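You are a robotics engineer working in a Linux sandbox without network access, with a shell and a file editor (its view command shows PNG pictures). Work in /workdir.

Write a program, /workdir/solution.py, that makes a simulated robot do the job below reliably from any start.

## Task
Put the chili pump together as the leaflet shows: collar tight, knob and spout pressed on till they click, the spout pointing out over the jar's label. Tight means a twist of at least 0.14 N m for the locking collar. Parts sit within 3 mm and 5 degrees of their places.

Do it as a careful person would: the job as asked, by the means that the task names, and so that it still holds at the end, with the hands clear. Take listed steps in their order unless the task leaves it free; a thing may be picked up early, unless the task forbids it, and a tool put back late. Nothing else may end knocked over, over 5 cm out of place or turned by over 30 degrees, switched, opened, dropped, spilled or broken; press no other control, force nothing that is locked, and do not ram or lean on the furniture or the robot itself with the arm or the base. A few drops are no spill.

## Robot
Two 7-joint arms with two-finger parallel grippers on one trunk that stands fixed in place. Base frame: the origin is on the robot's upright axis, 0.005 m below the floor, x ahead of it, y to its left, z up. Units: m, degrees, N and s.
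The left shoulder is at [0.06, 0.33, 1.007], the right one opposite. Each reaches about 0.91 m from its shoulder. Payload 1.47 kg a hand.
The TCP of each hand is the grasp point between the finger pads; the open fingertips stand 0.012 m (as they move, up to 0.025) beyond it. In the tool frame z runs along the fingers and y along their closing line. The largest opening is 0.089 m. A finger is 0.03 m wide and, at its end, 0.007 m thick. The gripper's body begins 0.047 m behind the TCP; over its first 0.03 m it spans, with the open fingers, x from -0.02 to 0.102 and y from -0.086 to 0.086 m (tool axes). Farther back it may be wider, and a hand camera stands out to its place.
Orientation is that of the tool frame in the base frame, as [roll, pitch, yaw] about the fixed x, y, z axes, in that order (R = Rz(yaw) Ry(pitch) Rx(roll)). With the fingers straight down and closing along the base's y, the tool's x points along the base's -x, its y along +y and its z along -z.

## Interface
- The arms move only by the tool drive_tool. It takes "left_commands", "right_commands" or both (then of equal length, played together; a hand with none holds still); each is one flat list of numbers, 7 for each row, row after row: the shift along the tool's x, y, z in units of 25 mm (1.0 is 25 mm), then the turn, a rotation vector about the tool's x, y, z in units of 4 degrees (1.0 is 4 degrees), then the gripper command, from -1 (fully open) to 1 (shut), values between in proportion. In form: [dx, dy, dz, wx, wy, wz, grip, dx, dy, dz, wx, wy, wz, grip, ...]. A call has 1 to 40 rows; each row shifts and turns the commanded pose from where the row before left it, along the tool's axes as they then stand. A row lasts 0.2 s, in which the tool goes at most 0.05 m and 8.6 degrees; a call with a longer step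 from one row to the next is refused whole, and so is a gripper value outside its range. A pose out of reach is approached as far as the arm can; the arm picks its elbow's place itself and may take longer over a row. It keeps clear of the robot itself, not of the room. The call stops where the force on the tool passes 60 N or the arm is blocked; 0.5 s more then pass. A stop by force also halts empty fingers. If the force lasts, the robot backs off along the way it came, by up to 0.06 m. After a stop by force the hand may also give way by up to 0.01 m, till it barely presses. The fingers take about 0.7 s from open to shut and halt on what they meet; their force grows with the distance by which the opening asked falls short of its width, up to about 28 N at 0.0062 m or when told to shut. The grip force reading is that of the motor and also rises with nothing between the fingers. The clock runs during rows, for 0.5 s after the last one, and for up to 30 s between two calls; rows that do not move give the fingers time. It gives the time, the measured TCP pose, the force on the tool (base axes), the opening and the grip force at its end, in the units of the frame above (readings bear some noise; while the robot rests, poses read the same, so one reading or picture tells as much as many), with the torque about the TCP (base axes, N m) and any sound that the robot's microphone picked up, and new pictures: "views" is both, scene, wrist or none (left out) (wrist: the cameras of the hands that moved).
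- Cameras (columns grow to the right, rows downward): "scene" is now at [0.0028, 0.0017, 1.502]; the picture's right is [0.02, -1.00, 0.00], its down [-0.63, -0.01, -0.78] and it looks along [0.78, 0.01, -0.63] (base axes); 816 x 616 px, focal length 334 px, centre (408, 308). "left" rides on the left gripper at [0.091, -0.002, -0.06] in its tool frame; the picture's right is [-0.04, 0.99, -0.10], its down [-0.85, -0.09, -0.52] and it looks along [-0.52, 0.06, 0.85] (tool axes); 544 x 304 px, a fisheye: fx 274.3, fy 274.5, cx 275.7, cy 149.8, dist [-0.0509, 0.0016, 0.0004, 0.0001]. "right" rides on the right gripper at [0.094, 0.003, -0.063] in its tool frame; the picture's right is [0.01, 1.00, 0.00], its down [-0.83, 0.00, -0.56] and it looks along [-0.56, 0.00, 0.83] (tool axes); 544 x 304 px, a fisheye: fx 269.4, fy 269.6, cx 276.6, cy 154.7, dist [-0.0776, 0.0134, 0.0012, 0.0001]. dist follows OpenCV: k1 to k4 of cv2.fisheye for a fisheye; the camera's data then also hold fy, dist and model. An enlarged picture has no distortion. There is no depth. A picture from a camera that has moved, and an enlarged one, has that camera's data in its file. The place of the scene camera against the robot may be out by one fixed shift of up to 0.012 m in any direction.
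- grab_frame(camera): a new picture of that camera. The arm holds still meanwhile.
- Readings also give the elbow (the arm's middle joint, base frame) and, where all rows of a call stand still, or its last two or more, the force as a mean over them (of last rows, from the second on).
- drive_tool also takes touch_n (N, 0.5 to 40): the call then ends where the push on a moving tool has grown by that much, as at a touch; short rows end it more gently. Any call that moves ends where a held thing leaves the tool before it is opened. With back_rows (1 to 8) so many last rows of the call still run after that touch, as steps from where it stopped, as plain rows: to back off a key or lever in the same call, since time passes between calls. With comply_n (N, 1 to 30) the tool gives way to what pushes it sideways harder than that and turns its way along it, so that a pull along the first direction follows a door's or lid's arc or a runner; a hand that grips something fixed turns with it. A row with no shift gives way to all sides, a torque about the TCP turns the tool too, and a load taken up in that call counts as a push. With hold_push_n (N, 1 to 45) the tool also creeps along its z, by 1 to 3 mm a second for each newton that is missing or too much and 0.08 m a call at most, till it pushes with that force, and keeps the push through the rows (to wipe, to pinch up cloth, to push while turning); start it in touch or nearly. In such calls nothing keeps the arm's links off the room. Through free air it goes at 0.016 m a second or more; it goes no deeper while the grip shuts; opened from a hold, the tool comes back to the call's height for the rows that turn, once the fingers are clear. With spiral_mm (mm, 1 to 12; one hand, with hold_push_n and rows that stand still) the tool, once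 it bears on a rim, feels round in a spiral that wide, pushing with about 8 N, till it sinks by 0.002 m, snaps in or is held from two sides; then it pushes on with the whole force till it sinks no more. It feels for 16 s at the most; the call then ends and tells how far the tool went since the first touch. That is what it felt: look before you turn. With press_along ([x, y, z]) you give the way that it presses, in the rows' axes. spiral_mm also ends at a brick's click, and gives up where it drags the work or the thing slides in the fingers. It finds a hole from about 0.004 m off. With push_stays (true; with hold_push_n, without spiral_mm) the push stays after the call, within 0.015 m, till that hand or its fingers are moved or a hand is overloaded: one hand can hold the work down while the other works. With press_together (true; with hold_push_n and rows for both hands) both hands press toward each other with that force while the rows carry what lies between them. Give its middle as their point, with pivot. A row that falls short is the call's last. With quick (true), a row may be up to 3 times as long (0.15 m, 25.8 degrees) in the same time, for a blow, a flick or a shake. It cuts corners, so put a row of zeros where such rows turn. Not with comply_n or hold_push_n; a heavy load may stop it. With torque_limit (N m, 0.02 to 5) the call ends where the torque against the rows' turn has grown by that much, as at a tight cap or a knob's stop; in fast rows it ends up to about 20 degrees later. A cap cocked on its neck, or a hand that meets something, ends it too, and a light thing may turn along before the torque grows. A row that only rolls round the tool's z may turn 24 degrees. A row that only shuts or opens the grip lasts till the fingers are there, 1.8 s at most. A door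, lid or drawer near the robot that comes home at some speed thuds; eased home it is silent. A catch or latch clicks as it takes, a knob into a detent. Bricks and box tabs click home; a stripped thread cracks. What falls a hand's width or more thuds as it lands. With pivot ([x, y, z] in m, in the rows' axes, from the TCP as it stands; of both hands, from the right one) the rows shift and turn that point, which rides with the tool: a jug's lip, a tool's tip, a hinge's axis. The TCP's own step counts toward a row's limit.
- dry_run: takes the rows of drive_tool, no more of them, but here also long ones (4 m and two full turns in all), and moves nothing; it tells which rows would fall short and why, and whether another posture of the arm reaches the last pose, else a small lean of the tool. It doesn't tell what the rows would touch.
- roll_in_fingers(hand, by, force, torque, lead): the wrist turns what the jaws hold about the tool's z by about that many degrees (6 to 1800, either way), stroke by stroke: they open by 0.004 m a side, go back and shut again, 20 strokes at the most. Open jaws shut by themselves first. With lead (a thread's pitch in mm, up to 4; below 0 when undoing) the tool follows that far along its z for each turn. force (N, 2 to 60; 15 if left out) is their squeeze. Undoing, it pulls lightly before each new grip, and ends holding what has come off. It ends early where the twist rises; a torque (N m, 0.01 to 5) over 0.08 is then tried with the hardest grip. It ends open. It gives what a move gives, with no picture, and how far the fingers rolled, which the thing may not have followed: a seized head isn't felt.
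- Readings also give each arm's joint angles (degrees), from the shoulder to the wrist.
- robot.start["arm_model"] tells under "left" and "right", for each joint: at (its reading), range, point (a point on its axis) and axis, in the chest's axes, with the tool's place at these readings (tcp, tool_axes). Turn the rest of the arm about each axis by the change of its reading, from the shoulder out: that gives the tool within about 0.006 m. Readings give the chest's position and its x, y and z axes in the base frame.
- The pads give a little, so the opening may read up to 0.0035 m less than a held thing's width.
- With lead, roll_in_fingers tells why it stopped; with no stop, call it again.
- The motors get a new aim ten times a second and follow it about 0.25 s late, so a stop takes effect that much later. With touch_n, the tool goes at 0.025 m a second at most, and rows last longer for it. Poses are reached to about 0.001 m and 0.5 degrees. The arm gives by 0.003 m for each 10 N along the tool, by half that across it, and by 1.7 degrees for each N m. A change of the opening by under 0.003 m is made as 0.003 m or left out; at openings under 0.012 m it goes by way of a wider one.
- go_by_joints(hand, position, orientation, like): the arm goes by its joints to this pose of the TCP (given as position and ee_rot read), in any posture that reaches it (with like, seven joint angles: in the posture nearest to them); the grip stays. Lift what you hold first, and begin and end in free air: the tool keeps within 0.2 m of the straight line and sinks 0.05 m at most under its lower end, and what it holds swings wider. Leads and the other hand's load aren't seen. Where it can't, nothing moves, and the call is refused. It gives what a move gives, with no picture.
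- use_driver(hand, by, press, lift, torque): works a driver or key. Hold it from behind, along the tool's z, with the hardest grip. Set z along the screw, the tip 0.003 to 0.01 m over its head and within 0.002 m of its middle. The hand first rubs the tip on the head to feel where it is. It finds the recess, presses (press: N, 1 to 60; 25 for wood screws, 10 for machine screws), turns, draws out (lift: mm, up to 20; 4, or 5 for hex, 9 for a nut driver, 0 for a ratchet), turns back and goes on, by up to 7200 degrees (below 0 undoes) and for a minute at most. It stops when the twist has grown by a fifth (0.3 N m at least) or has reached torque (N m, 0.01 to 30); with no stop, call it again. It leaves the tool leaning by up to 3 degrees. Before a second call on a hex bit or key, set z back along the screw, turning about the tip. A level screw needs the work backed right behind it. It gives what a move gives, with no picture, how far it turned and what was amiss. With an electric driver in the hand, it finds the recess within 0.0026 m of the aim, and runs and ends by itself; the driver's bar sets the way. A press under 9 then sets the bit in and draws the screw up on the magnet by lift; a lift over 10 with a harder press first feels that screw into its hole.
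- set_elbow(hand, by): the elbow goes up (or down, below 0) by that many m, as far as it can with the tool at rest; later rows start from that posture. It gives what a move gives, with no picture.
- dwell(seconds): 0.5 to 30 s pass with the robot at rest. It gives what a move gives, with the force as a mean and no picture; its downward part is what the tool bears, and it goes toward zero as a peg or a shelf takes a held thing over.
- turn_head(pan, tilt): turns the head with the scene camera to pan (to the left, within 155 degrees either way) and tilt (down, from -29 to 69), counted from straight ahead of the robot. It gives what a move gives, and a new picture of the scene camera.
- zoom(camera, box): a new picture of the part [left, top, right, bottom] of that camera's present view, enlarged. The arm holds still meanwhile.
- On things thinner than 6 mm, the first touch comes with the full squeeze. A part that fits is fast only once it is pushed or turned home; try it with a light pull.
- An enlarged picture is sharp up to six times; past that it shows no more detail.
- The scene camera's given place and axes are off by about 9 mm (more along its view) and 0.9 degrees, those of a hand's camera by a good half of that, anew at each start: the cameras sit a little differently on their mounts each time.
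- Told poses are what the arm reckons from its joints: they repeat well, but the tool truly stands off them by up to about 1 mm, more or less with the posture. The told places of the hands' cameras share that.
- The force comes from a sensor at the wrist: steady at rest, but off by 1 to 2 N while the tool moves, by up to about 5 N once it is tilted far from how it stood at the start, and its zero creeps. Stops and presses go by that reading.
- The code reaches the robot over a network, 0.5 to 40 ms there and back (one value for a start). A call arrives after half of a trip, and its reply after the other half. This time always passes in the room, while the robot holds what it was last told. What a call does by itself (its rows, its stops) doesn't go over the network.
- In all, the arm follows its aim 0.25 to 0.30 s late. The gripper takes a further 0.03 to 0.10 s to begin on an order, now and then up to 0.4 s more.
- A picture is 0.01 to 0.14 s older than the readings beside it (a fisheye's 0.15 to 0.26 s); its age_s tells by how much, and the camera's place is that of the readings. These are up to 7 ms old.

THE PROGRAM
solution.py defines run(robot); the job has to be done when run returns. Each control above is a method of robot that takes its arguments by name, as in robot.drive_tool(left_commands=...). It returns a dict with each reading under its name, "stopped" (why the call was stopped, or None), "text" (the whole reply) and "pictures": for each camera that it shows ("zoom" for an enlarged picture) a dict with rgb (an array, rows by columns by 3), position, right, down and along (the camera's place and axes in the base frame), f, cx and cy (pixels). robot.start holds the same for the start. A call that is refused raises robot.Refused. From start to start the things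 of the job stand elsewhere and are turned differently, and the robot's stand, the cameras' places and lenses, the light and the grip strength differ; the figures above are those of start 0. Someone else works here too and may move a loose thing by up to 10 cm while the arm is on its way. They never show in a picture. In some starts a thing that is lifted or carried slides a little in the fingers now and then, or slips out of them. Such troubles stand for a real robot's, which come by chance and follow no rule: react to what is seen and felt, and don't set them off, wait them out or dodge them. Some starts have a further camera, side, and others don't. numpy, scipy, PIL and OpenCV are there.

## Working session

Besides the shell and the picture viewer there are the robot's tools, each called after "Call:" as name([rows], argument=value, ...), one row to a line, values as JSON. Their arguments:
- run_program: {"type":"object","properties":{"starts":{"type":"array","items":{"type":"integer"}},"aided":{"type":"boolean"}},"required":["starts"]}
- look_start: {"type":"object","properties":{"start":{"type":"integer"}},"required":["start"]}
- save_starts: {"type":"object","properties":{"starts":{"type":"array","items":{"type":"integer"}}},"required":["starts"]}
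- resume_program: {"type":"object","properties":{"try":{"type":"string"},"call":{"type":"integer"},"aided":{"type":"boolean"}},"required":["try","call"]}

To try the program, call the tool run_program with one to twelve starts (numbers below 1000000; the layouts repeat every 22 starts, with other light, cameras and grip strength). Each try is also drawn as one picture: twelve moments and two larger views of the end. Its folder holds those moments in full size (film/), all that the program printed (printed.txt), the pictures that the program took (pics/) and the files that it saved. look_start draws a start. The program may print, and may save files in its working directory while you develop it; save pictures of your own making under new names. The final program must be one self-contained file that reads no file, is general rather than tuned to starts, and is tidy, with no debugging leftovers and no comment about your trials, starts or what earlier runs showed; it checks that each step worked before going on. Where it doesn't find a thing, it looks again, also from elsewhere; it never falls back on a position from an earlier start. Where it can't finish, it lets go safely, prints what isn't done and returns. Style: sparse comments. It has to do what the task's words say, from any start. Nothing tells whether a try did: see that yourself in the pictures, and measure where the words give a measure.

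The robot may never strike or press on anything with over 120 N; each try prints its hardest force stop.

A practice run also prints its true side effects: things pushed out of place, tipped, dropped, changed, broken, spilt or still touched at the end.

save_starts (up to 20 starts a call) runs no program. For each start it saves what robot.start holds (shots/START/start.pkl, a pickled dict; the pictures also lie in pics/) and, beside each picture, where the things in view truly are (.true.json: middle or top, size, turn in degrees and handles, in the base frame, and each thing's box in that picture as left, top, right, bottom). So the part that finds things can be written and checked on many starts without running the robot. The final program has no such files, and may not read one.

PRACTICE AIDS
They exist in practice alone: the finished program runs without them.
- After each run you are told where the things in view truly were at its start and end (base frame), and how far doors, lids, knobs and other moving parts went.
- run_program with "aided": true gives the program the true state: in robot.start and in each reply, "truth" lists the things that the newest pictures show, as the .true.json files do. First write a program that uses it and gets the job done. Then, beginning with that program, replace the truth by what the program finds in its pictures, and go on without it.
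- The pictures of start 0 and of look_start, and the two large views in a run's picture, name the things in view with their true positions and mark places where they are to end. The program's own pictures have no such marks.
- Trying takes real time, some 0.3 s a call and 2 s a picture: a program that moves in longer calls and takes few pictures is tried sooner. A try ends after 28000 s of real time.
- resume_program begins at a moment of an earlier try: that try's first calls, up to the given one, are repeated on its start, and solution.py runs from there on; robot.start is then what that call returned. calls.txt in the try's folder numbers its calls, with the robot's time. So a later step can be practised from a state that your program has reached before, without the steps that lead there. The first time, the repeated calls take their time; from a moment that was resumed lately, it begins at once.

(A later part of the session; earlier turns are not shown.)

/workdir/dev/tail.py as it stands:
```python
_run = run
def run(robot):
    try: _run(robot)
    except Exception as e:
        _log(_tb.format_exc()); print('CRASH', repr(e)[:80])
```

```bash
cd /workdir; cat src/h_rig.py; cat dev/mk.sh; cat dev/debug.py
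```

```text
# ---------------------------------------------------------------- talking to the robot

def camera_pose(picture):
    left, _, right = np.linalg.svd(np.transpose([picture['right'], picture['down'], picture['along']]))
    return pose(left @ right, picture['position'])


def straight(start, goal, length=0.005, degrees=2):
    change = offset(goal, start)
    steps = int(max(norm(change[:3]) / length, np.degrees(norm(change[3:])) / degrees)) + 1
    return [nudged(start, change * k / steps) for k in range(steps + 1)]


class Rig:
    def __init__(self, robot):
        self.robot, self.state = robot, dict(robot.start)
        self.arms = [Arm(name, robot.start) for name in ('left', 'right')]
        self.named = {arm.name: arm for arm in self.arms}
        self.grips = {arm: -1.0 for arm in self.arms}
        self.lenses = {name: robot.start['pictures'][name] for name in ('scene', 'left', 'right')}
        self.mounts = {arm.name: inv(self.tool(arm)) @ camera_pose(self.lenses[arm.name]) for arm in self.arms}
        self.corrections = {name: np.eye(4) for name in self.lenses}
        self.clicked = False

    def call(self, control, **arguments):
        try:
            reply = getattr(self.robot, control)(**arguments)
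        except self.robot.Refused as refusal:
            raise Trouble(f'{control} was refused: {refusal}')
        self.state.update(reply)
        self.clicked |= bool(re.search('heard.*(click|snap)', reply['text']))
        return reply

    def reading(self, arm, what):
        return np.array(self.state[f'{arm.name}_{what}'])

    def tool(self, arm):
        return pose(Rotation.from_euler('xyz', self.reading(arm, 'ee_rot'), degrees=True).as_matrix(),
                    self.reading(arm, 'position'))

    def width(self, arm):
        return float(self.reading(arm, 'gripper_width'))

    def angles(self, arm):
        return self.reading(arm, 'joint angles')

    def pads(self, arm):
        return self.tool(arm) @ shift(z=fingertip(self.width(arm)) - 0.01)

    def gripper(self, arm):
        return gripper(round(self.width(arm) * 1000))

    def links(self, arm):
        return arm.links(self.angles(arm))

    def rows(self, arm, steps, **options):
        """Plays steps (shift, then rotation vector, in the tool's axes); tells why it stopped, if it did."""
        rows = [[*step[:3] / 0.025, *np.degrees(step[3:]) / 4, self.grips[arm]] for step in steps]
        for first in range(0, len(rows), 40):
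            commands = {f'{arm.name}_commands': np.ravel(rows[first:first + 40]).tolist()}
            stopped = self.call('drive_tool', **commands, **options)['stopped']
            if stopped:
                return stopped

    def drive(self, arm, tools, **options):
        steps = [offset(inv(a) @ b, np.eye(4)) for a, b in zip(tools, tools[1:])]
        return self.rows(arm, [*steps, np.zeros(6)], **options)

    def pass_through(self, arm, postures):
        modelled = arm.chain(np.vstack([self.angles(arm), *postures]))[2]
        for angles, tool in zip(postures, modelled[1:] @ inv(modelled[0]) @ self.tool(arm)):
            orientation = Rotation.from_matrix(tool[:3, :3]).as_euler('xyz', degrees=True)
            self.call('go_by_joints', hand=arm.name, position=tool[:3, 3].tolist(), orientation=orientation.tolist(), like=angles.tolist())

    def move(self, arm, goal):
        stopped = self.drive(arm, straight(self.tool(arm), goal, 0.012, 5))
        if stopped or norm(self.tool(arm)[:3, 3] - goal[:3, 3]) > 0.006:
            raise Trouble(stopped or 'the hand fell short')

    def creep(self, arm, goal, force, pace=0.003):
        """Goes slowly toward the goal till something resists with that force; tells the distance left."""
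        left = np.inf
        for _ in range(6):
            stopped = self.drive(arm, straight(self.tool(arm), goal, pace), touch_n=force)
            before, left = left, norm(self.tool(arm)[:3, 3] - goal[:3, 3])
            if not stopped or before - left < 0.001:
                break
        return left

    def push(self, arm, force, steps=np.zeros((6, 6)), **options):
        """Plays steps while bearing down."""
        return self.rows(arm, steps, hold_push_n=force, press_along=(-self.tool(arm)[2, :3]).tolist(), **options)

    def torque(self, arm, centre):
        """The twist on the hand about the upright through a point."""
        return (self.reading(arm, 'torque') + np.cross(self.tool(arm)[:3, 3] - centre, self.reading(arm, 'force')))[2]

    def twist(self, arm, centre, degrees, force=0, **options):
        """Turns the hand about the upright through a point; tells whether it was stopped."""
        tool, count = self.tool(arm), int(abs(degrees) / 7) + 1
        steps = [np.r_[0, 0, 0, np.radians(degrees / count) * tool[2, :3]]] * count + [np.zeros(6)] * 2
        options['pivot'] = apply(inv(tool), centre).tolist()
        return self.push(arm, force, steps, **options) if force else self.rows(arm, steps, **options)

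    def grip(self, arm, width):
        self.grips[arm] = float(np.clip(1 - 2 * width / OPEN, -1, 1))
        self.rows(arm, np.zeros((2, 6)))

    def turn_head(self, point):
        toward = point - self.lenses['scene']['position']
        reply = self.call('turn_head', pan=float(heading(toward)), tilt=float(min(angle(toward, UP) - 90, 69)))
        self.lenses['scene'] = reply['pictures']['scene']

    def camera(self, name):
        told = self.tool(self.named[name]) @ self.mounts[name] if name in self.named else camera_pose(self.lenses[name])
        return told @ self.corrections[name]

    def view(self, name, picture):
        view = View(picture, camera_pose(picture), Thing(name, None, self.corrections[name], (0.00007,) * 3 + (0.035,) * 3))
        for arm in self.arms:
            view.screens += [Thing('gripper', self.gripper(arm).screen, self.tool(arm)), self.links(arm)]
        return view

    def overview(self):
        return self.view('scene', self.call('grab_frame', camera='scene')['pictures']['scene'])

    def zoom(self, name, point, radius):
        """An enlarged view around a point, or None if that camera does not face it."""
        lens, local = self.lenses[name], apply(inv(self.camera(name)), point)
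        if local[2] < 0.02:
            return None
        size = np.array(lens['rgb'].shape[1::-1])
        half = max(radius / local[2], 50 / lens['f']) * (np.ones(2) if 'dist' in lens else size / size[1])
        flat = local[:2] / local[2] + half * np.array([(0, 0), (-1, -1), (1, -1), (1, 1), (-1, 1)])
        if 'dist' in lens:
            flat = cv2.fisheye.distortPoints(flat[None], np.eye(3), np.array(lens['dist'], float))[0]
        middle, *corners = flat * [lens['f'], lens.get('fy', lens['f'])] + [lens['cx'], lens['cy']]
        low, high = np.sort(corners, axis=0)[1:3]
        span = np.minimum(high - low, size)
        if (np.abs(middle - size / 2) > size / 2 + span / 4).any():
            return None
        low = np.clip(low, 0, size - span)
        return self.view(name, self.call('zoom', camera=name, box=np.r_[low, low + span].round(1).tolist())['pictures']['zoom'])

    def shoot(self, point, radius):
        return [view for view in (self.zoom(name, point, radius) for name in self.lenses) if view]
#!/bin/bash
cd /workdir; if [ "$1" = final ]; then cat src/*.py > solution.py; else cat src/*.py dev/debug.py $@ dev/tail.py > solution.py; fi; python -m py_compile solution.py; wc -l solution.py


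# ======== dev hooks
import time as _t, pickle as _p, traceback as _tb
np.set_printoptions(precision=4, suppress=True, linewidth=170)
_D = dict(n=0, truth={}, views=[], job=None, depth=0)
def _log(*a):
    with open('log.txt', 'a') as f: print(f"{_D['job'].rig.state['time_s']:6.1f}" if _D['job'] else '', ' ' * _D['depth'], *a, file=f)
def _pz(T): return f"{T[:3,3].round(4)} lean {angle(T[:3,2],UP):.1f}@{heading(T[:3,2]):.0f} x@{heading(T[:3,0]):.1f}"
_call = Rig.call
def call(self, control, **k):
    r = _call(self, control, **k)
    for t in r.get('truth') or []: _D['truth'][t['name'].split()[-1]] = t
    if control not in ('zoom', 'grab_frame'):
        h = k.get('hand') or ('left' if 'left_commands' in k else 'right')
        extra = [l.split('; the commanded')[0].replace('the force on the tool changed by as much as was asked', 'TOUCH') for l in r['text'].split('\n') if not l.startswith(('left_', 'right_', 'chest', 'head', 'time_s', 'stops so far', 'truth', 'left joints', 'right joints'))]
        o = {a: b for a, b in k.items() if not a.endswith('commands') and a not in ('pivot', 'press_along', 'position', 'orientation', 'hand')}
        if 'like' in o: o = ('LIKE', np.round(o['like']), r[h + '_joint angles'])
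        if _D['job']:
            a = [a for a in self.arms if a.name == h][0]; c = inside(_D['job'].world.walls, a.chain(np.array([r[h + '_joint angles']]))[0]).min()
            if c < .1: extra.append(f'WALL {c:.3f}')
        _log('.', h[0], len(k.get(h + '_commands', [])) // 7, o or '', r[h + '_position'], r[h + '_ee_rot'], 'F', r[h + '_force'], 'Mz', r[h + '_torque'][2], 'w', r[h + '_gripper_width'], *extra)
    return r
Rig.call = call
def _draw(tag, views, things):
    ims = []
    for v in views:
        im = v.rgb.copy()
        for t in things:
            for p in v.trace(t, _D['job'].world.besides())[2]: cv2.circle(im, tuple(int(x) for x in np.round(p * 16)), 14, (0, 255, 0), -1, cv2.LINE_AA, 4)
        ims.append(np.pad(im, ((0, max(0, 616 - im.shape[0])), (0, 0), (0, 0)))[:616])
    _D['n'] += 1
    if ims: cv2.imwrite(f"d{_D['n']:03d}_{tag}.jpg", np.hstack(ims)[..., ::-1], [1, 80])
    return f"d{_D['n']:03d}"
_shoot = Rig.shoot
def shoot(self, *a):
    _D['views'] = _shoot(self, *a); return _D['views']
Rig.shoot = shoot
def _err(t):
    tr = _D['truth'].get(t.name)
    return '' if not tr else f"err {((t.middle - tr['centre']) * 1000).round(1)} true yaw {tr['yaw']} tilt {tr['tilt']}"
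def _wrap(cls, name, after=None, before=None):
    f = getattr(cls, name)
    def g(self, *a, **k):
        if cls is Job: _D['job'] = self if hasattr(self, 'rig') else None
        if before is not False: _log(name, before(self, *a) if before else '')
        _D['depth'] += 1; t0 = _t.process_time()
        try: r = f(self, *a, **k)
        except Trouble as e:
            if not hasattr(e, 'seen'): e.seen = 1; _log('TROUBLE in', name, e)
            raise
        finally: _D['depth'] -= 1
        if after: _log(name, '->', after(self, r, *a), f'{_t.process_time() - t0:.1f}s')
        return r
    setattr(cls, name, g)
def _dump(tag):
    j = _D['job']; w = j.world
    _p.dump(dict(things={n: t.pose for n, t in w.things.items()}, fitted=w.fitted, level=w.level, table=w.table, angles=[j.rig.reading(a,'joint angles') for a in j.rig.arms], tools=[j.rig.tool(a) for a in j.rig.arms],
                 load=j.load and (j.load.arm.name, j.load.name, j.load.grasp, j.load.width)), open(f"w{_D['n']:03d}_{tag}.pkl", 'wb')); return f"w{_D['n']:03d}"
_wrap(Eyes, 'calibrate_hand', lambda s, r, arm: (r, (offset(s.rig.corrections[arm.name], np.eye(4)) * [1000, 1000, 1000, 57.3, 57.3, 57.3]).round(2)), False)
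_wrap(Eyes, 'match_cameras', lambda s, r, *a: (r, s.world.level, (offset(s.rig.corrections['scene'], np.eye(4)) * [1000, 1000, 1000, 57.3, 57.3, 57.3]).round(2), list(s.world.things), _draw('survey', _D['views'], s.world.besides())), False)
_wrap(Eyes, 'check', lambda s, r, t: f"{t.name} {r:.2f} {_pz(t.pose)} {_err(t)} {_draw(t.name, _D['views'], [t])}", False)
_wrap(Eyes, 'best_guess', lambda s, r, n, v, tilts, *a: f"{n} {len(tilts)} {r[0]:.2f}", False)
_wrap(Planner, 'pick', lambda s, r, *a: (r.arm.name, round(r.cost, 2), _pz(r.tools[0]), _pz(r.tools[1])), lambda s, *a: _dump('pick'))
_wrap(Planner, 'place', lambda s, r, *a: (_pz(r[0]), r[1]), lambda s, *a: _dump('place'))
_wrap(Job, 'prepare')
_wrap(Job, 'travel', None, lambda s, arm, g, *a: arm.name + ' ' + _pz(g))
_wrap(Job, 'advance', lambda s, r, n: (n, r, np.round(s.world.misfit(n), 4)), lambda s, n: n)
_wrap(Job, 'look_at_load', lambda s, r: f"{agreement(s.world.things[s.load.name], _D['views'], s.world.besides()):.2f} {_pz(s.world.things[s.load.name].pose)} {_err(s.world.things[s.load.name])} {_draw('load', _D['views'], [s.world.things[s.load.name]])}", False)
_wrap(Job, 'align', lambda s, r, *a: f"{r is not None and _pz(r)} {_draw('align', _D['views'], [s.world.things[n] for n in {s.load.name, 'body'}])}")
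_wrap(Job, 'sink', lambda s, r, h: (r, round((s.rig.tool(s.load.arm) - h)[2, 3], 4)))
_wrap(Job, 'stroke', lambda s, r, *a: (r[0].name, _pz(r[1]), r[3]), False)
for _n in ('bear', 'tighten', 'press', 'let_go', 'set_down', 'peek'): _wrap(Job, _n)
_wrap(Planner, 'way_back')
_way = Planner.way
def way(self, arm, angles, start, goal, points, things, *a):
    try: return _way(self, arm, angles, start, goal, points, things, *a)
    except Trouble:
        _log('NOWAY', _dump('way')); _p.dump((arm.name, angles, start, goal, points, [t.name for t in things], a), open(f"y{_D['n']:03d}.pkl", 'wb')); raise
Planner.way = way
```

```bash
cd /workdir; cat src/i_eyes.py src/d_search.py src/f_world.py
```

```text
# ---------------------------------------------------------------- finding things

SURE, LIKELY = 0.58, 0.45  # shares of a thing's edges that must show
CLOSING_IN = (0.0055, 0.003, 0.0015, 0.0008, 0.0005)
LETTERS = np.array(list(itertools.product(np.linspace(-0.032, 0.032, 33), [-0.0705], np.linspace(0.067, 0.081, 4))))


def rests(name, usual):
    """The ways in which a thing may be tilted as it lies."""
    if usual:
        return ON_ITS_SIDE if name == 'spout' else [np.eye(4)]
    if name in ROUND:
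        return [turn('y', a) for a in ((25, 75, 90, 105) if name == 'plunger' else (22, 90, 160, 180))]
    if name == 'spout':
        return [np.eye(4)] + [turn('y', b) @ turn('z', a) for a in (-20, 20) for b in (-115, -80, 80, 115)]
    if name == 'body':
        return [turn(axis, s * a) for axis in 'xy' for s in (-1, 1) for a in (20, 42, 62, 82, 103, 125, 148)]
    return []


def doubt_of(name):
    return (0.006, 0.006, 0.004, *(10 if name in ORDER else 0.3,) * 2, 8)


def trial(thing, views, others, reaches):
    """Fits a guess without keeping any change to the cameras; tells how well it shows."""
    stands = [view.camera.pose for view in views]
    fit([thing], views, reaches, others)
    score = agreement(thing, views, others)
    for view, stand in zip(views, stands):
        view.camera.pose = stand
    return score


class Eyes:
    def __init__(self, rig, world):
        self.rig, self.world = rig, world
        self.whites = {}

    def calibrate_hand(self, arm):
        """Finds how a hand's camera truly sits, from how it sees its own fingers."""
        rig, views = self.rig, []
        camera, mount = Thing(arm.name, None, np.eye(4), (0.006,) * 3 + (0.4,) * 3), rig.mounts[arm.name]
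        for width, sides in ((0.02, [0]), (0.055, [-1, 1]), (OPEN, [-1, 1])):
            rig.grip(arm, width)
            width, tool = rig.width(arm), rig.tool(arm)
            for side in sides:
                view = rig.zoom(arm.name, apply(tool, (0, side * (width / 2 + 0.004), fingertip(width) - 0.016)), 0.034)
                if view:
                    view.told, view.camera, view.screens = mount, camera, []
                    view.marks = [Thing('fingers', finger_outline(width), np.eye(4))]
                    views.append(view)
        camera.pose = shift(*-best_shift([(view, view.marks[0]) for view in views], 0.02, 0.00125) @ mount[:3, :3])
        fit([], views, (0.0015, 0.001, 0.0006, 0.0004, 0.0003))
        if np.mean([agreement(view.marks[0], [view]) for view in views]) < LIKELY:
            return False
        rig.corrections[arm.name] = camera.pose
        return True

    def find_board(self):
        """The blue board's known size also tells how high the table is."""
        view = self.rig.overview()
        width, height = view.size
        white = np.median(view.rgb[height // 4:height // 2, width // 3:2 * width // 3].reshape(-1, 3), axis=0)
        blue = cv2.morphologyEx(colours(view, white)['blue'].astype(np.uint8), cv2.MORPH_OPEN, np.ones((3, 3)))
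        _, labels, stats, _ = cv2.connectedComponentsWithStats(blue)
        for label in 1 + np.argsort(-stats[1:, cv2.CC_STAT_AREA])[:8]:
            flat = view.on_level(np.argwhere(labels == label)[:, ::-1], view.eye[2] - 1) - view.eye
            centre, sides, yaw = cv2.minAreaRect(flat[:, :2].astype(np.float32))
            toward = np.r_[centre, -1] * 2 * BOARD_HALF[0] / max(*sides, 1e-6)
            if 0.55 * max(sides) < min(sides) < 0.9 * max(sides) and 0.6 < norm(toward) < 1.4:
                views = [self.rig.zoom('scene', view.eye + toward, 0.2)]
                T = shift(*view.eye + toward - BOARD_TOP * UP) @ turn('z', yaw + 90 * (sides[1] > sides[0]))
                boards = [Thing('board', SHAPES['board'], T @ spin, (0.03, 0.03, 0.03, 0.1, 0.1, 8)) for spin in spins((0, 180))]
                scores = [trial(board, views, (), (0.015, 0.008, 0.004, 0.002, 0.001)) for board in boards]
                if max(scores) > LIKELY:
                    self.world.things['board'] = boards[np.argmax(scores)]
                    return True
        return False

    def find_table(self):
        """The table begins at the strongest straight edge before the board, and goes on as far as its plain colour."""
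        world, view, board = self.world, self.rig.overview(), self.world.things['board']
        spots = np.stack(np.meshgrid(np.arange(0.2, 1.2, 0.004), np.arange(-1.1, 1.1, 0.004), [board.at[2]]), -1)[:, :, 0]
        pixels = view.project(spots)[0]
        above, seen = view.sample(view.blurred(1.2), pixels), view.holds(pixels)
        for screen in view.screens:
            seen[seen] = ~screen.hides(spots[seen], view.eye, 0.01)
        near, edges = seen & (norm(spots - board.at) < 0.5), []
        brightening = np.gradient(above.sum(-1), axis=1)[near]
        for axes in spins(np.arange(-40, 40, 0.5))[:, :2, :2]:
            steps, depths = np.histogram((spots[near] - board.at)[:, :2] @ axes[:, 0], 50, (-0.45, -0.05), weights=brightening)
            edges.append((steps.max(), board.at[:2] + depths[steps.argmax() + 1] * axes[:, 0], axes))
        _, origin, axes = max(edges, key=lambda edge: edge[0])
        depth, side = np.moveaxis((spots[..., :2] - origin) @ axes, -1, 0)
        rough = cv2.morphologyEx(above, cv2.MORPH_GRADIENT, np.ones((3, 3))).max(-1)
        plain = seen & (depth > 0) & (rough < 3 + 2 * np.percentile(rough[near & (depth > 0)], 30))
        count, labels = cv2.connectedComponents(cv2.morphologyEx(plain.astype(np.uint8), cv2.MORPH_OPEN, np.ones((5, 5))))
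        top = labels == 1 + np.bincount(labels[near], minlength=2)[1:].argmax()
        colour = above[top].mean(0)
        for patch in (labels == label for label in range(1, count)):
            if patch.sum() > 400 and depth[patch].min() < 0.05 and angle(above[patch].mean(0), colour) < 3:
                top |= patch
        top |= norm(spots - board.at) < 0.35
        world.set_table([origin + axes @ (d, s) for d in (0, depth[top].max()) for s in (side[top].min(), side[top].max())])

    def match_cameras(self, more=()):
        """Brings the cameras, above all the head's, into line with each other, by what they see now and in more views."""
        rig, world = self.rig, self.world
        board, things = world.things['board'], world.besides('leaflet')
        views = rig.shoot(world.focus, 0.26)
        scene, *hands = views
        cameras = {view.camera.name: view.camera for view in views}
        error = best_shift([(view, board) for view in hands], 0.056, 0.004) if len(things) == 1 else np.zeros(3)
        for thing in things:
            thing.pose, thing.doubt = shift(*error) @ thing.pose, (0.02,) * 3 + doubt_of(thing.name)[3:]
        scene.camera.pose, scene.camera.doubt = inv(scene.told) @ shift(*error) @ scene.pose, (0.012,) * 3 + (2,) * 3
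        for view in hands:
            view.camera.doubt = (0.00003,) * 3 + (0.3 if more else 0.04,) * 3
            view.camera.hinge = inv(view.told) @ rig.pads(rig.named[view.camera.name])
        for view in more:
            view.camera = cameras.get(view.camera.name, view.camera)
        fit(things, [*views, *more], (0.008, 0.005, 0.003, 0.002, 0.0015, 0.001))
        if agreement(board, hands, things) < 0.35:
            return False
        rig.corrections.update({name: camera.pose for name, camera in cameras.items()})
        self.find_table()
        for view in views:
            pixels = view.project(view.visible(world.ground(board.at, 0.5, 0.02), things))[0]
            self.whites[view.camera.name] = np.median(view.sample(view.rgb, pixels), axis=0)
        return True

    def tint(self, thing, views):
        """How far the knob is red and the collar dark where they are thought to be."""
        colour = {'knob': 'red', 'collar': 'dark'}.get(thing.name)
        if not colour:
            return 1
        points = thing.point(thing.shape.middle + 0.6 * (thing.shape.points - thing.shape.middle))
        seen = []
        for view in views:
            pixels = view.project(view.visible(points, self.world.besides(thing.name)))[0]
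            seen += list(view.sample(colours(view, self.whites.get(view.camera.name, 128))[colour].astype(np.float32), pixels))
        return min(1, 2 * np.sum(seen) / (len(seen) + 1))

    def score(self, thing, views):
        others = self.world.besides(thing.name)
        score = trial(thing, views, others, search_step(thing.shape) * np.array([1.5, 1, 0.5, 0.25]))
        solid = [other for other in others if other.name in ('jar', 'body', 'board', 'leaflet', *self.world.fitted)]
        sunk = -self.world.clearance(thing.point(thing.shape.points), solid).min()
        shown = sum(len(view.trace(thing, others)[0]) for view in views) / len(thing.shape.edges)
        return score * self.tint(thing, views) * np.clip(1.5 - sunk / 0.012, 0, 1) * min(shown / 0.9, 1)

    def best_guess(self, name, views, tilts, centre, radius, height=None):
        world, best = self.world, (0, None)
        spots = world.ground(centre, radius, search_step(SHAPES[name]))
        if height is not None:
            spots[:, 2] = height
        for view in views:
            lift = 0.4 * SHAPES[name].radius * UP
            for T in search(view, name, tilts, view.visible(spots + lift, world.besides(name, 'board')) - lift):
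                thing = Thing(name, SHAPES[name], T, doubt_of(name))
                best = max(best, (self.score(thing, views), thing), key=lambda guess: guess[0])
            if best[0] > SURE:
                break
        return best

    def close_views(self, thing):
        return self.rig.shoot(thing.middle, max(0.05, 1.15 * thing.shape.radius))

    def check(self, thing):
        """Takes a fresh, close look at a thing and refines its pose; tells how well it shows."""
        views, others = self.close_views(thing), self.world.besides(thing.name)
        thing.doubt, thing.hinge = doubt_of(thing.name), None
        fit([thing], views, CLOSING_IN, others)
        score = agreement(thing, views, others)
        if thing.name in ('collar', 'knob') and thing.middle[2] < self.world.level + 0.15:
            over = make(thing.name, thing.pose @ shift(z=2 * thing.shape.halves[0, 2]) @ DOWN)
            if sum(view.support(over, others) - view.support(thing, others) for view in views) @ (-0.5, 1) > 0:
                thing.pose = over.pose  # only the holes tell which way up it lies
        if angle(thing.pose[:3, 2], UP) < 2:
            thing.pose = shift(*thing.middle) @ pose(levelled(thing.pose)[:3, :3]) @ shift(*-thing.shape.middle)
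        return score * self.tint(thing, views)

    def confirm(self, name):
        """Whether a thing is still where it was last seen."""
        thing = copy.copy(self.world.things.get(name))
        if thing and self.check(thing) > SURE:
            self.world.things[name] = thing
            return True
        return False

    def gauge(self, name):
        """Finds how deep a part sits in its place: it may have slid in the fingers as it was pushed."""
        world = self.world
        poses = [world.things[name].pose] + [shift(z=high) @ world.seat(name) for high in np.arange(0, ENTRY[name], 0.005)]
        guesses = [Thing(name, SHAPES[name], T, doubt_of(name)) for T in poses]
        views = self.rig.shoot(guesses[-1].middle, 0.085)
        world.things[name] = max(guesses, key=lambda guess: trial(guess, views, world.besides(), CLOSING_IN))

    def compare(self, part, height):
        """Judges a part and what it goes into in the same pictures; gives them if the latter shows well."""
        world = self.world
        base = copy.copy(world.things['jar' if part.name == 'body' else 'body'])
        base.doubt, base.hinge = doubt_of('jar'), None
        views = self.rig.shoot(apply(world.seat(part.name), UP * height), 0.14 if part.name == 'body' else 0.085)
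        fit([part, base], views, CLOSING_IN, world.besides(base.name, part.name))
        if agreement(base, views, world.besides()) > LIKELY:
            world.things[base.name] = base
            world.reseat()
            return views

    def seek(self, name, centre, radius, usual, height=None):
        """Searches fresh pictures around a point; gives the score and the best guess."""
        score, thing = self.best_guess(name, self.rig.shoot(centre, radius), rests(name, usual), centre, 1.4 * radius, height)
        return (self.check(thing), thing) if score > 0.35 else (0, None)

    def read_label(self):
        """Turns the jar's frame so that its -y side is the lettered one; tells whether that could be seen."""
        jar, votes = self.world.things['jar'], 0
        for view, side in itertools.product(self.close_views(jar), (1, -1)):
            points = view.visible(jar.point(LETTERS * [1, side, 1]), self.world.besides())
            if len(points) > len(LETTERS) / 2:
                a, b = (view.sample(view.blurred(1.2), view.project(points + step * jar.pose[:3, 0])[0]) for step in (-0.002, 0.002))
                stripes = np.median(np.abs(a - b)[:, 1] / (a + b)[:, 1])
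                facing = unit(view.eye - points.mean(0)) @ jar.pose[:3, 1] * -side
                votes += side * max(facing - 0.15, 0) * min(stripes / 0.014 - 1, 2)
        if votes < 0:
            jar.pose = jar.pose @ turn('z', 180)
        return abs(votes) > 0.15


# ---------------------------------------------------------------- searching pictures

def edge_maps(view, spread):
    """For eight directions, stacked: how near each pixel is to an edge of that direction."""
    image = view.blurred(max(0.8, round(spread / 4, 1)))
    dx, dy = cv2.Sobel(image, -1, 1, 0), cv2.Sobel(image, -1, 0, 1)
    xx, yy, xy = (dx * dx).sum(-1), (dy * dy).sum(-1), (dx * dy).sum(-1)
    size, direction = np.sqrt(xx + yy), 0.5 * np.arctan2(2 * xy, xx - yy)
    floor = max(2.5 * np.percentile(size, 35), 8)
    thin = cv2.Canny(dx.astype(np.int16), dy.astype(np.int16), 0.5 * floor, floor, L2gradient=True) > 0
    strength = thin * size ** 2 / (size ** 2 + floor ** 2)
    maps = []
    for k in range(8):
        near = (strength * (np.abs(np.cos(direction - k * np.pi / 8)) > 0.945)).astype(np.float32)
        for i in range(int(np.ceil(spread))):
            near = np.maximum(near, cv2.dilate(near, None) * np.float32(1 - 0.6 / spread))
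        maps.append(near)
    return np.vstack([np.pad((maps[k] - 0.4 * maps[k - 4])[1:-1, 1:-1], 1) for k in range(8)])


def match(view, maps, thing, moves):
    """How well the thing's outline meets edges after each of these shifts."""
    if len(moves) > 20000:
        return np.concatenate([match(view, maps, thing, half) for half in np.array_split(moves, 2)])
    _, points, _, normals, _ = view.trace(thing)
    if len(points) < 12:
        return np.zeros(len(moves))
    some = slice(None, None, 1 + len(points) // 110)
    layer = np.round(np.arctan2(normals[some, 1], normals[some, 0]) / np.pi * 8) % 8 * view.size[1]
    axes = view.pose[:3, :3] * [view.f, view.f, 1]
    x, y, z = (np.add.outer(a, b, dtype=np.float32)
               for a, b in zip((moves @ axes).T, ((points[some] - view.eye) @ axes).T))
    rows = np.clip(y / z + np.float32(view.centre[1]), 0, int(view.size[1]) - 1) + layer.astype(np.float32)
    return cv2.remap(maps, x / z + np.float32(view.centre[0]), rows, cv2.INTER_NEAREST).mean(1)


def best_shift(pairs, span, step):
    """The one shift that best lays each thing's outline on the edges in its view."""
    moves = np.array(list(itertools.product(np.arange(-span, span + step / 2, step), repeat=3)))
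    total = 0
    for view, thing in pairs:
        spread = np.clip(1.5 * step * view.f / norm(thing.at - view.eye), 2, 20)
        total += match(view, edge_maps(view, spread), thing, moves)
    return moves[np.argmax(total)]


def resting(shape, T):
    """The turned shape with its middle over the origin and its lowest point at height zero."""
    return shift(*-apply(T, shape.middle)[:2], -apply(T, shape.points)[:, 2].min()) @ T


def search_step(shape):
    return 0.002 + 0.035 * shape.radius


def search(view, name, tilts, spots, count=8):
    """The likeliest poses of a thing that rests at one of the spots, tilted in one of these ways."""
    if not len(spots):
        return []
    shape, step = SHAPES[name], search_step(SHAPES[name])
    scale = view.f / np.median(view.project(spots)[1])
    maps = edge_maps(view, np.clip(1.1 * step * scale, 2, 14))
    busy = cv2.blur(maps.reshape(8, -1, view.size[0]).max(0), (int(1.5 * shape.radius * scale) + 1,) * 2)
    spots = spots[view.sample(busy, view.project(spots + 0.4 * shape.radius * UP)[0]) > 0.15]
    groups = np.unique(np.floor(spots[:, :2] * scale / view.f / 0.2), axis=0, return_inverse=True)[1].ravel()
    found = []
    for tilt in tilts:
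        is_round = name in ROUND and abs(tilt[2, 2]) > 0.99
        turns = 1 if is_round else 2 * round(0.55 * np.pi * shape.radius / step)
        for yaw in np.linspace(0, 360, turns, endpoint=False)[:turns // 2 if name == 'jar' else None]:
            stance = resting(shape, turn('z', yaw) @ tilt)
            for near in (spots[groups == group] for group in np.unique(groups)):
                scores = match(view, maps, Thing(name, shape, shift(*near.mean(0)) @ stance), near - near.mean(0))
                for _ in range(4 if is_round else 1):
                    best = scores.argmax()
                    found.append((scores[best], shift(*near[best]) @ stance))
                    scores = scores * (norm(near - near[best]) > 0.012)
    kept = []
    for score, T in sorted(found, key=lambda item: -item[0])[:40 * count]:
        if len(kept) < count and score > 0.1 and all(gap(name, T, other) > 3 * step for other in kept):
            kept.append(T)
    return kept


def gap(name, A, B):
    """How far the ends of a thing lie apart in two poses."""
    ends = np.array([(0, 0, 1), (0, 0, -1)] + ([] if name in ROUND else [(0, 1, 0), (0, -1, 0)]))
    ends = SHAPES[name].middle * (UP if name in ROUND else 1) + 0.8 * SHAPES[name].radius * ends
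    return norm(apply(A, ends) - apply(B, ends)).max()


def colours(view, white):
    """Masks of the blue, the red and the dark pixels."""
    r, g, b = (cv2.blur(view.rgb, (3, 3)) / white + 0.05).transpose(2, 0, 1)
    blue, red = b > 1.4 * r, r > 1.7 * g
    return {'blue': blue, 'red': red, 'dark': (np.maximum(r, b) < 0.75) & ~red}


# ---------------------------------------------------------------- what is where

class Trouble(Exception):
    pass


class NoWay(Trouble):
    pass


def make(name, T):
    return Thing(name, SHAPES[name], T)


def inside(outline, points):
    """How far points lie inside a convex outline, seen from above."""
    return -(points[..., :2] @ outline[:, :2].T + outline[:, 2]).max(-1)


class World:
    def __init__(self):
        self.things = {}
        self.fitted = []  # the parts that sit in their places
        self.table, self.walls = None, np.array([(0, 1, -0.53), (0, -1, -0.53)])

    @property
    def level(self):
        return self.things['board'].at[2] if 'board' in self.things else 0

    @property
    def focus(self):
        """The middle of the work."""
        return np.mean([self.things[name].middle for name in ('board', 'jar') if name in self.things], axis=0)

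    def set_table(self, corners):
        """Every edge of the table but the front one may have a wall along it."""
        self.table = ConvexHull(corners).equations
        self.walls = self.table[self.table[:, 2] < 0]

    def besides(self, *names):
        return [thing for thing in self.things.values() if thing.name not in names]

    def tall(self, *names):
        return [thing for thing in self.besides(*names) if thing.middle[2] + thing.shape.radius > self.level + 0.13]

    def seat(self, name):
        return self.things['jar' if name == 'body' else 'body'].pose @ SEATS[name]

    def reseat(self):
        """The jar and the fitted parts go by where the body was seen."""
        for name in self.fitted[1:]:
            self.things[name] = make(name, self.seat(name))
        if self.fitted:
            self.things['jar'] = make('jar', self.things['body'].pose @ inv(SEATS['body']))

    def misfit(self, name):
        """How the part stands against its place: sideways, too high, tilted, turned."""
        T = inv(self.seat(name)) @ self.things[name].pose
        probe = UP * (PLATE_UNDER if name == 'body' else 0.005)
        away = apply(T, probe) - probe
        return norm(away[:2]), away[2], angle(T[:3, 2], UP), 0 if name in ROUND else heading(T[:3, 0])

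    def entered(self, name):
        sideways, high, tilt, yaw = self.misfit(name)
        if name == 'body':
            return sideways < 0.02 and -0.006 < high < 0.03 and abs(yaw) < 30
        return sideways < 0.006 and -0.006 < high < ENTRY[name] - 0.003 and tilt < 20

    def rise(self, name):
        """How far above its place a part has to be brought before it is lowered."""
        return self.misfit(name)[1] + 0.004 if self.entered(name) else ENTRY[name] + 0.016

    def clearance(self, points, things):
        flat = points.reshape(-1, 3)
        free = np.minimum(np.minimum(flat[:, 2] - self.level, inside(self.walls, flat)), 0.05)
        for thing in things:
            near = norm(flat - thing.middle) < thing.shape.radius + 0.05
            free[near] = np.minimum(free[near], thing.distance(flat[near]))
        return free.reshape(points.shape[:-1])

    def hand_clearance(self, tools, points, things):
        margin = np.clip((-points[:, 2] - 0.02) / 6, 0, 0.015)
        return (self.clearance(apply(tools, points), things) - margin).min(-1)

    def forearm_clear(self, arm, tools, things):
        elbow, wrist = arm.posture(tools)[:2]
        points = np.vstack([wrist + share * (elbow - wrist) - 0.03 * UP for share in (0, 0.15, 0.3, 0.45)])
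        clear = inside(self.walls, points) > ARM_RADIUS + 0.01
        for thing in things:
            near = norm(points - thing.middle) < thing.shape.radius + 0.055
            clear[near] &= thing.distance(points[near]) > 0.055
        return clear.reshape(4, -1).all(0)

    def ground(self, centre, radius, step):
        """A grid of spots on the table and on the board."""
        ticks = np.arange(-radius, radius, step)
        spots = np.stack(np.meshgrid(centre[0] + ticks, centre[1] + ticks, [self.level]), -1).reshape(-1, 3)
        spots = spots[inside(self.table, spots) > -0.02]
        spots[:, 2] += BOARD_TOP * (self.past_board(spots) < 0)
        return spots

    def rest_on_table(self, name):
        """A part that lies on the table or the board tells their height better than a look from afar."""
        part, board = self.things[name], self.things['board']
        points = part.point(part.shape.points)
        high = (points[:, 2] - self.level - BOARD_TOP * (self.past_board(points) < -0.004)).min()
        if abs(high) < 0.007:
            board.pose = shift(z=high) @ board.pose

    def past_board(self, spots):
        return (np.abs(apply(inv(self.things['board'].pose), spots)[:, :2]) - BOARD_HALF).max(1)

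    def free_spots(self, name):
        """Flat spots with room for a part, and how much room is to spare at each."""
        footprint = {'body': 0.06, 'spout': 0.052}.get(name, 0.024)
        spots = self.ground(self.things['board'].at, 0.5, 0.015)
        room = np.minimum(inside(self.table, spots) - 0.03, 3 * (np.abs(self.past_board(spots)) - footprint) + footprint)
        for thing, height in itertools.product(self.besides(name, 'board'), (0.01, 0.11)):
            room = np.minimum(room, thing.distance(spots + height * UP) - 0.035 * (name == 'body'))
        for radius, _, x, y in BOARD_PEGS:
            room = np.minimum(room, norm(spots - self.things['board'].point((x, y, BOARD_TOP))) - radius)
        room -= footprint
        return spots[room > 0.015], room[room > 0.015]

    def handy_spots(self, name, arms):
        """A few free spots near both arms, with a cost for being crowded or close to the table's edge."""
        spots, room = self.free_spots(name)
        distances = np.array([norm((spots - arm.shoulder)[:, :2]) for arm in arms])
        crowding = 3 * np.maximum(0.045 - room, 0) + np.maximum(0.16 - inside(self.table, spots), 0)
        wish, chosen = 0.6 * distances.max(0) + 0.4 * distances.min(0) + crowding, []
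        while len(chosen) < 8 and np.isfinite(wish).any():
            chosen.append(wish.argmin())
            wish[norm(spots - spots[chosen[-1]]) < 0.07] = np.inf
        return spots[chosen], 10 * crowding[chosen]
```

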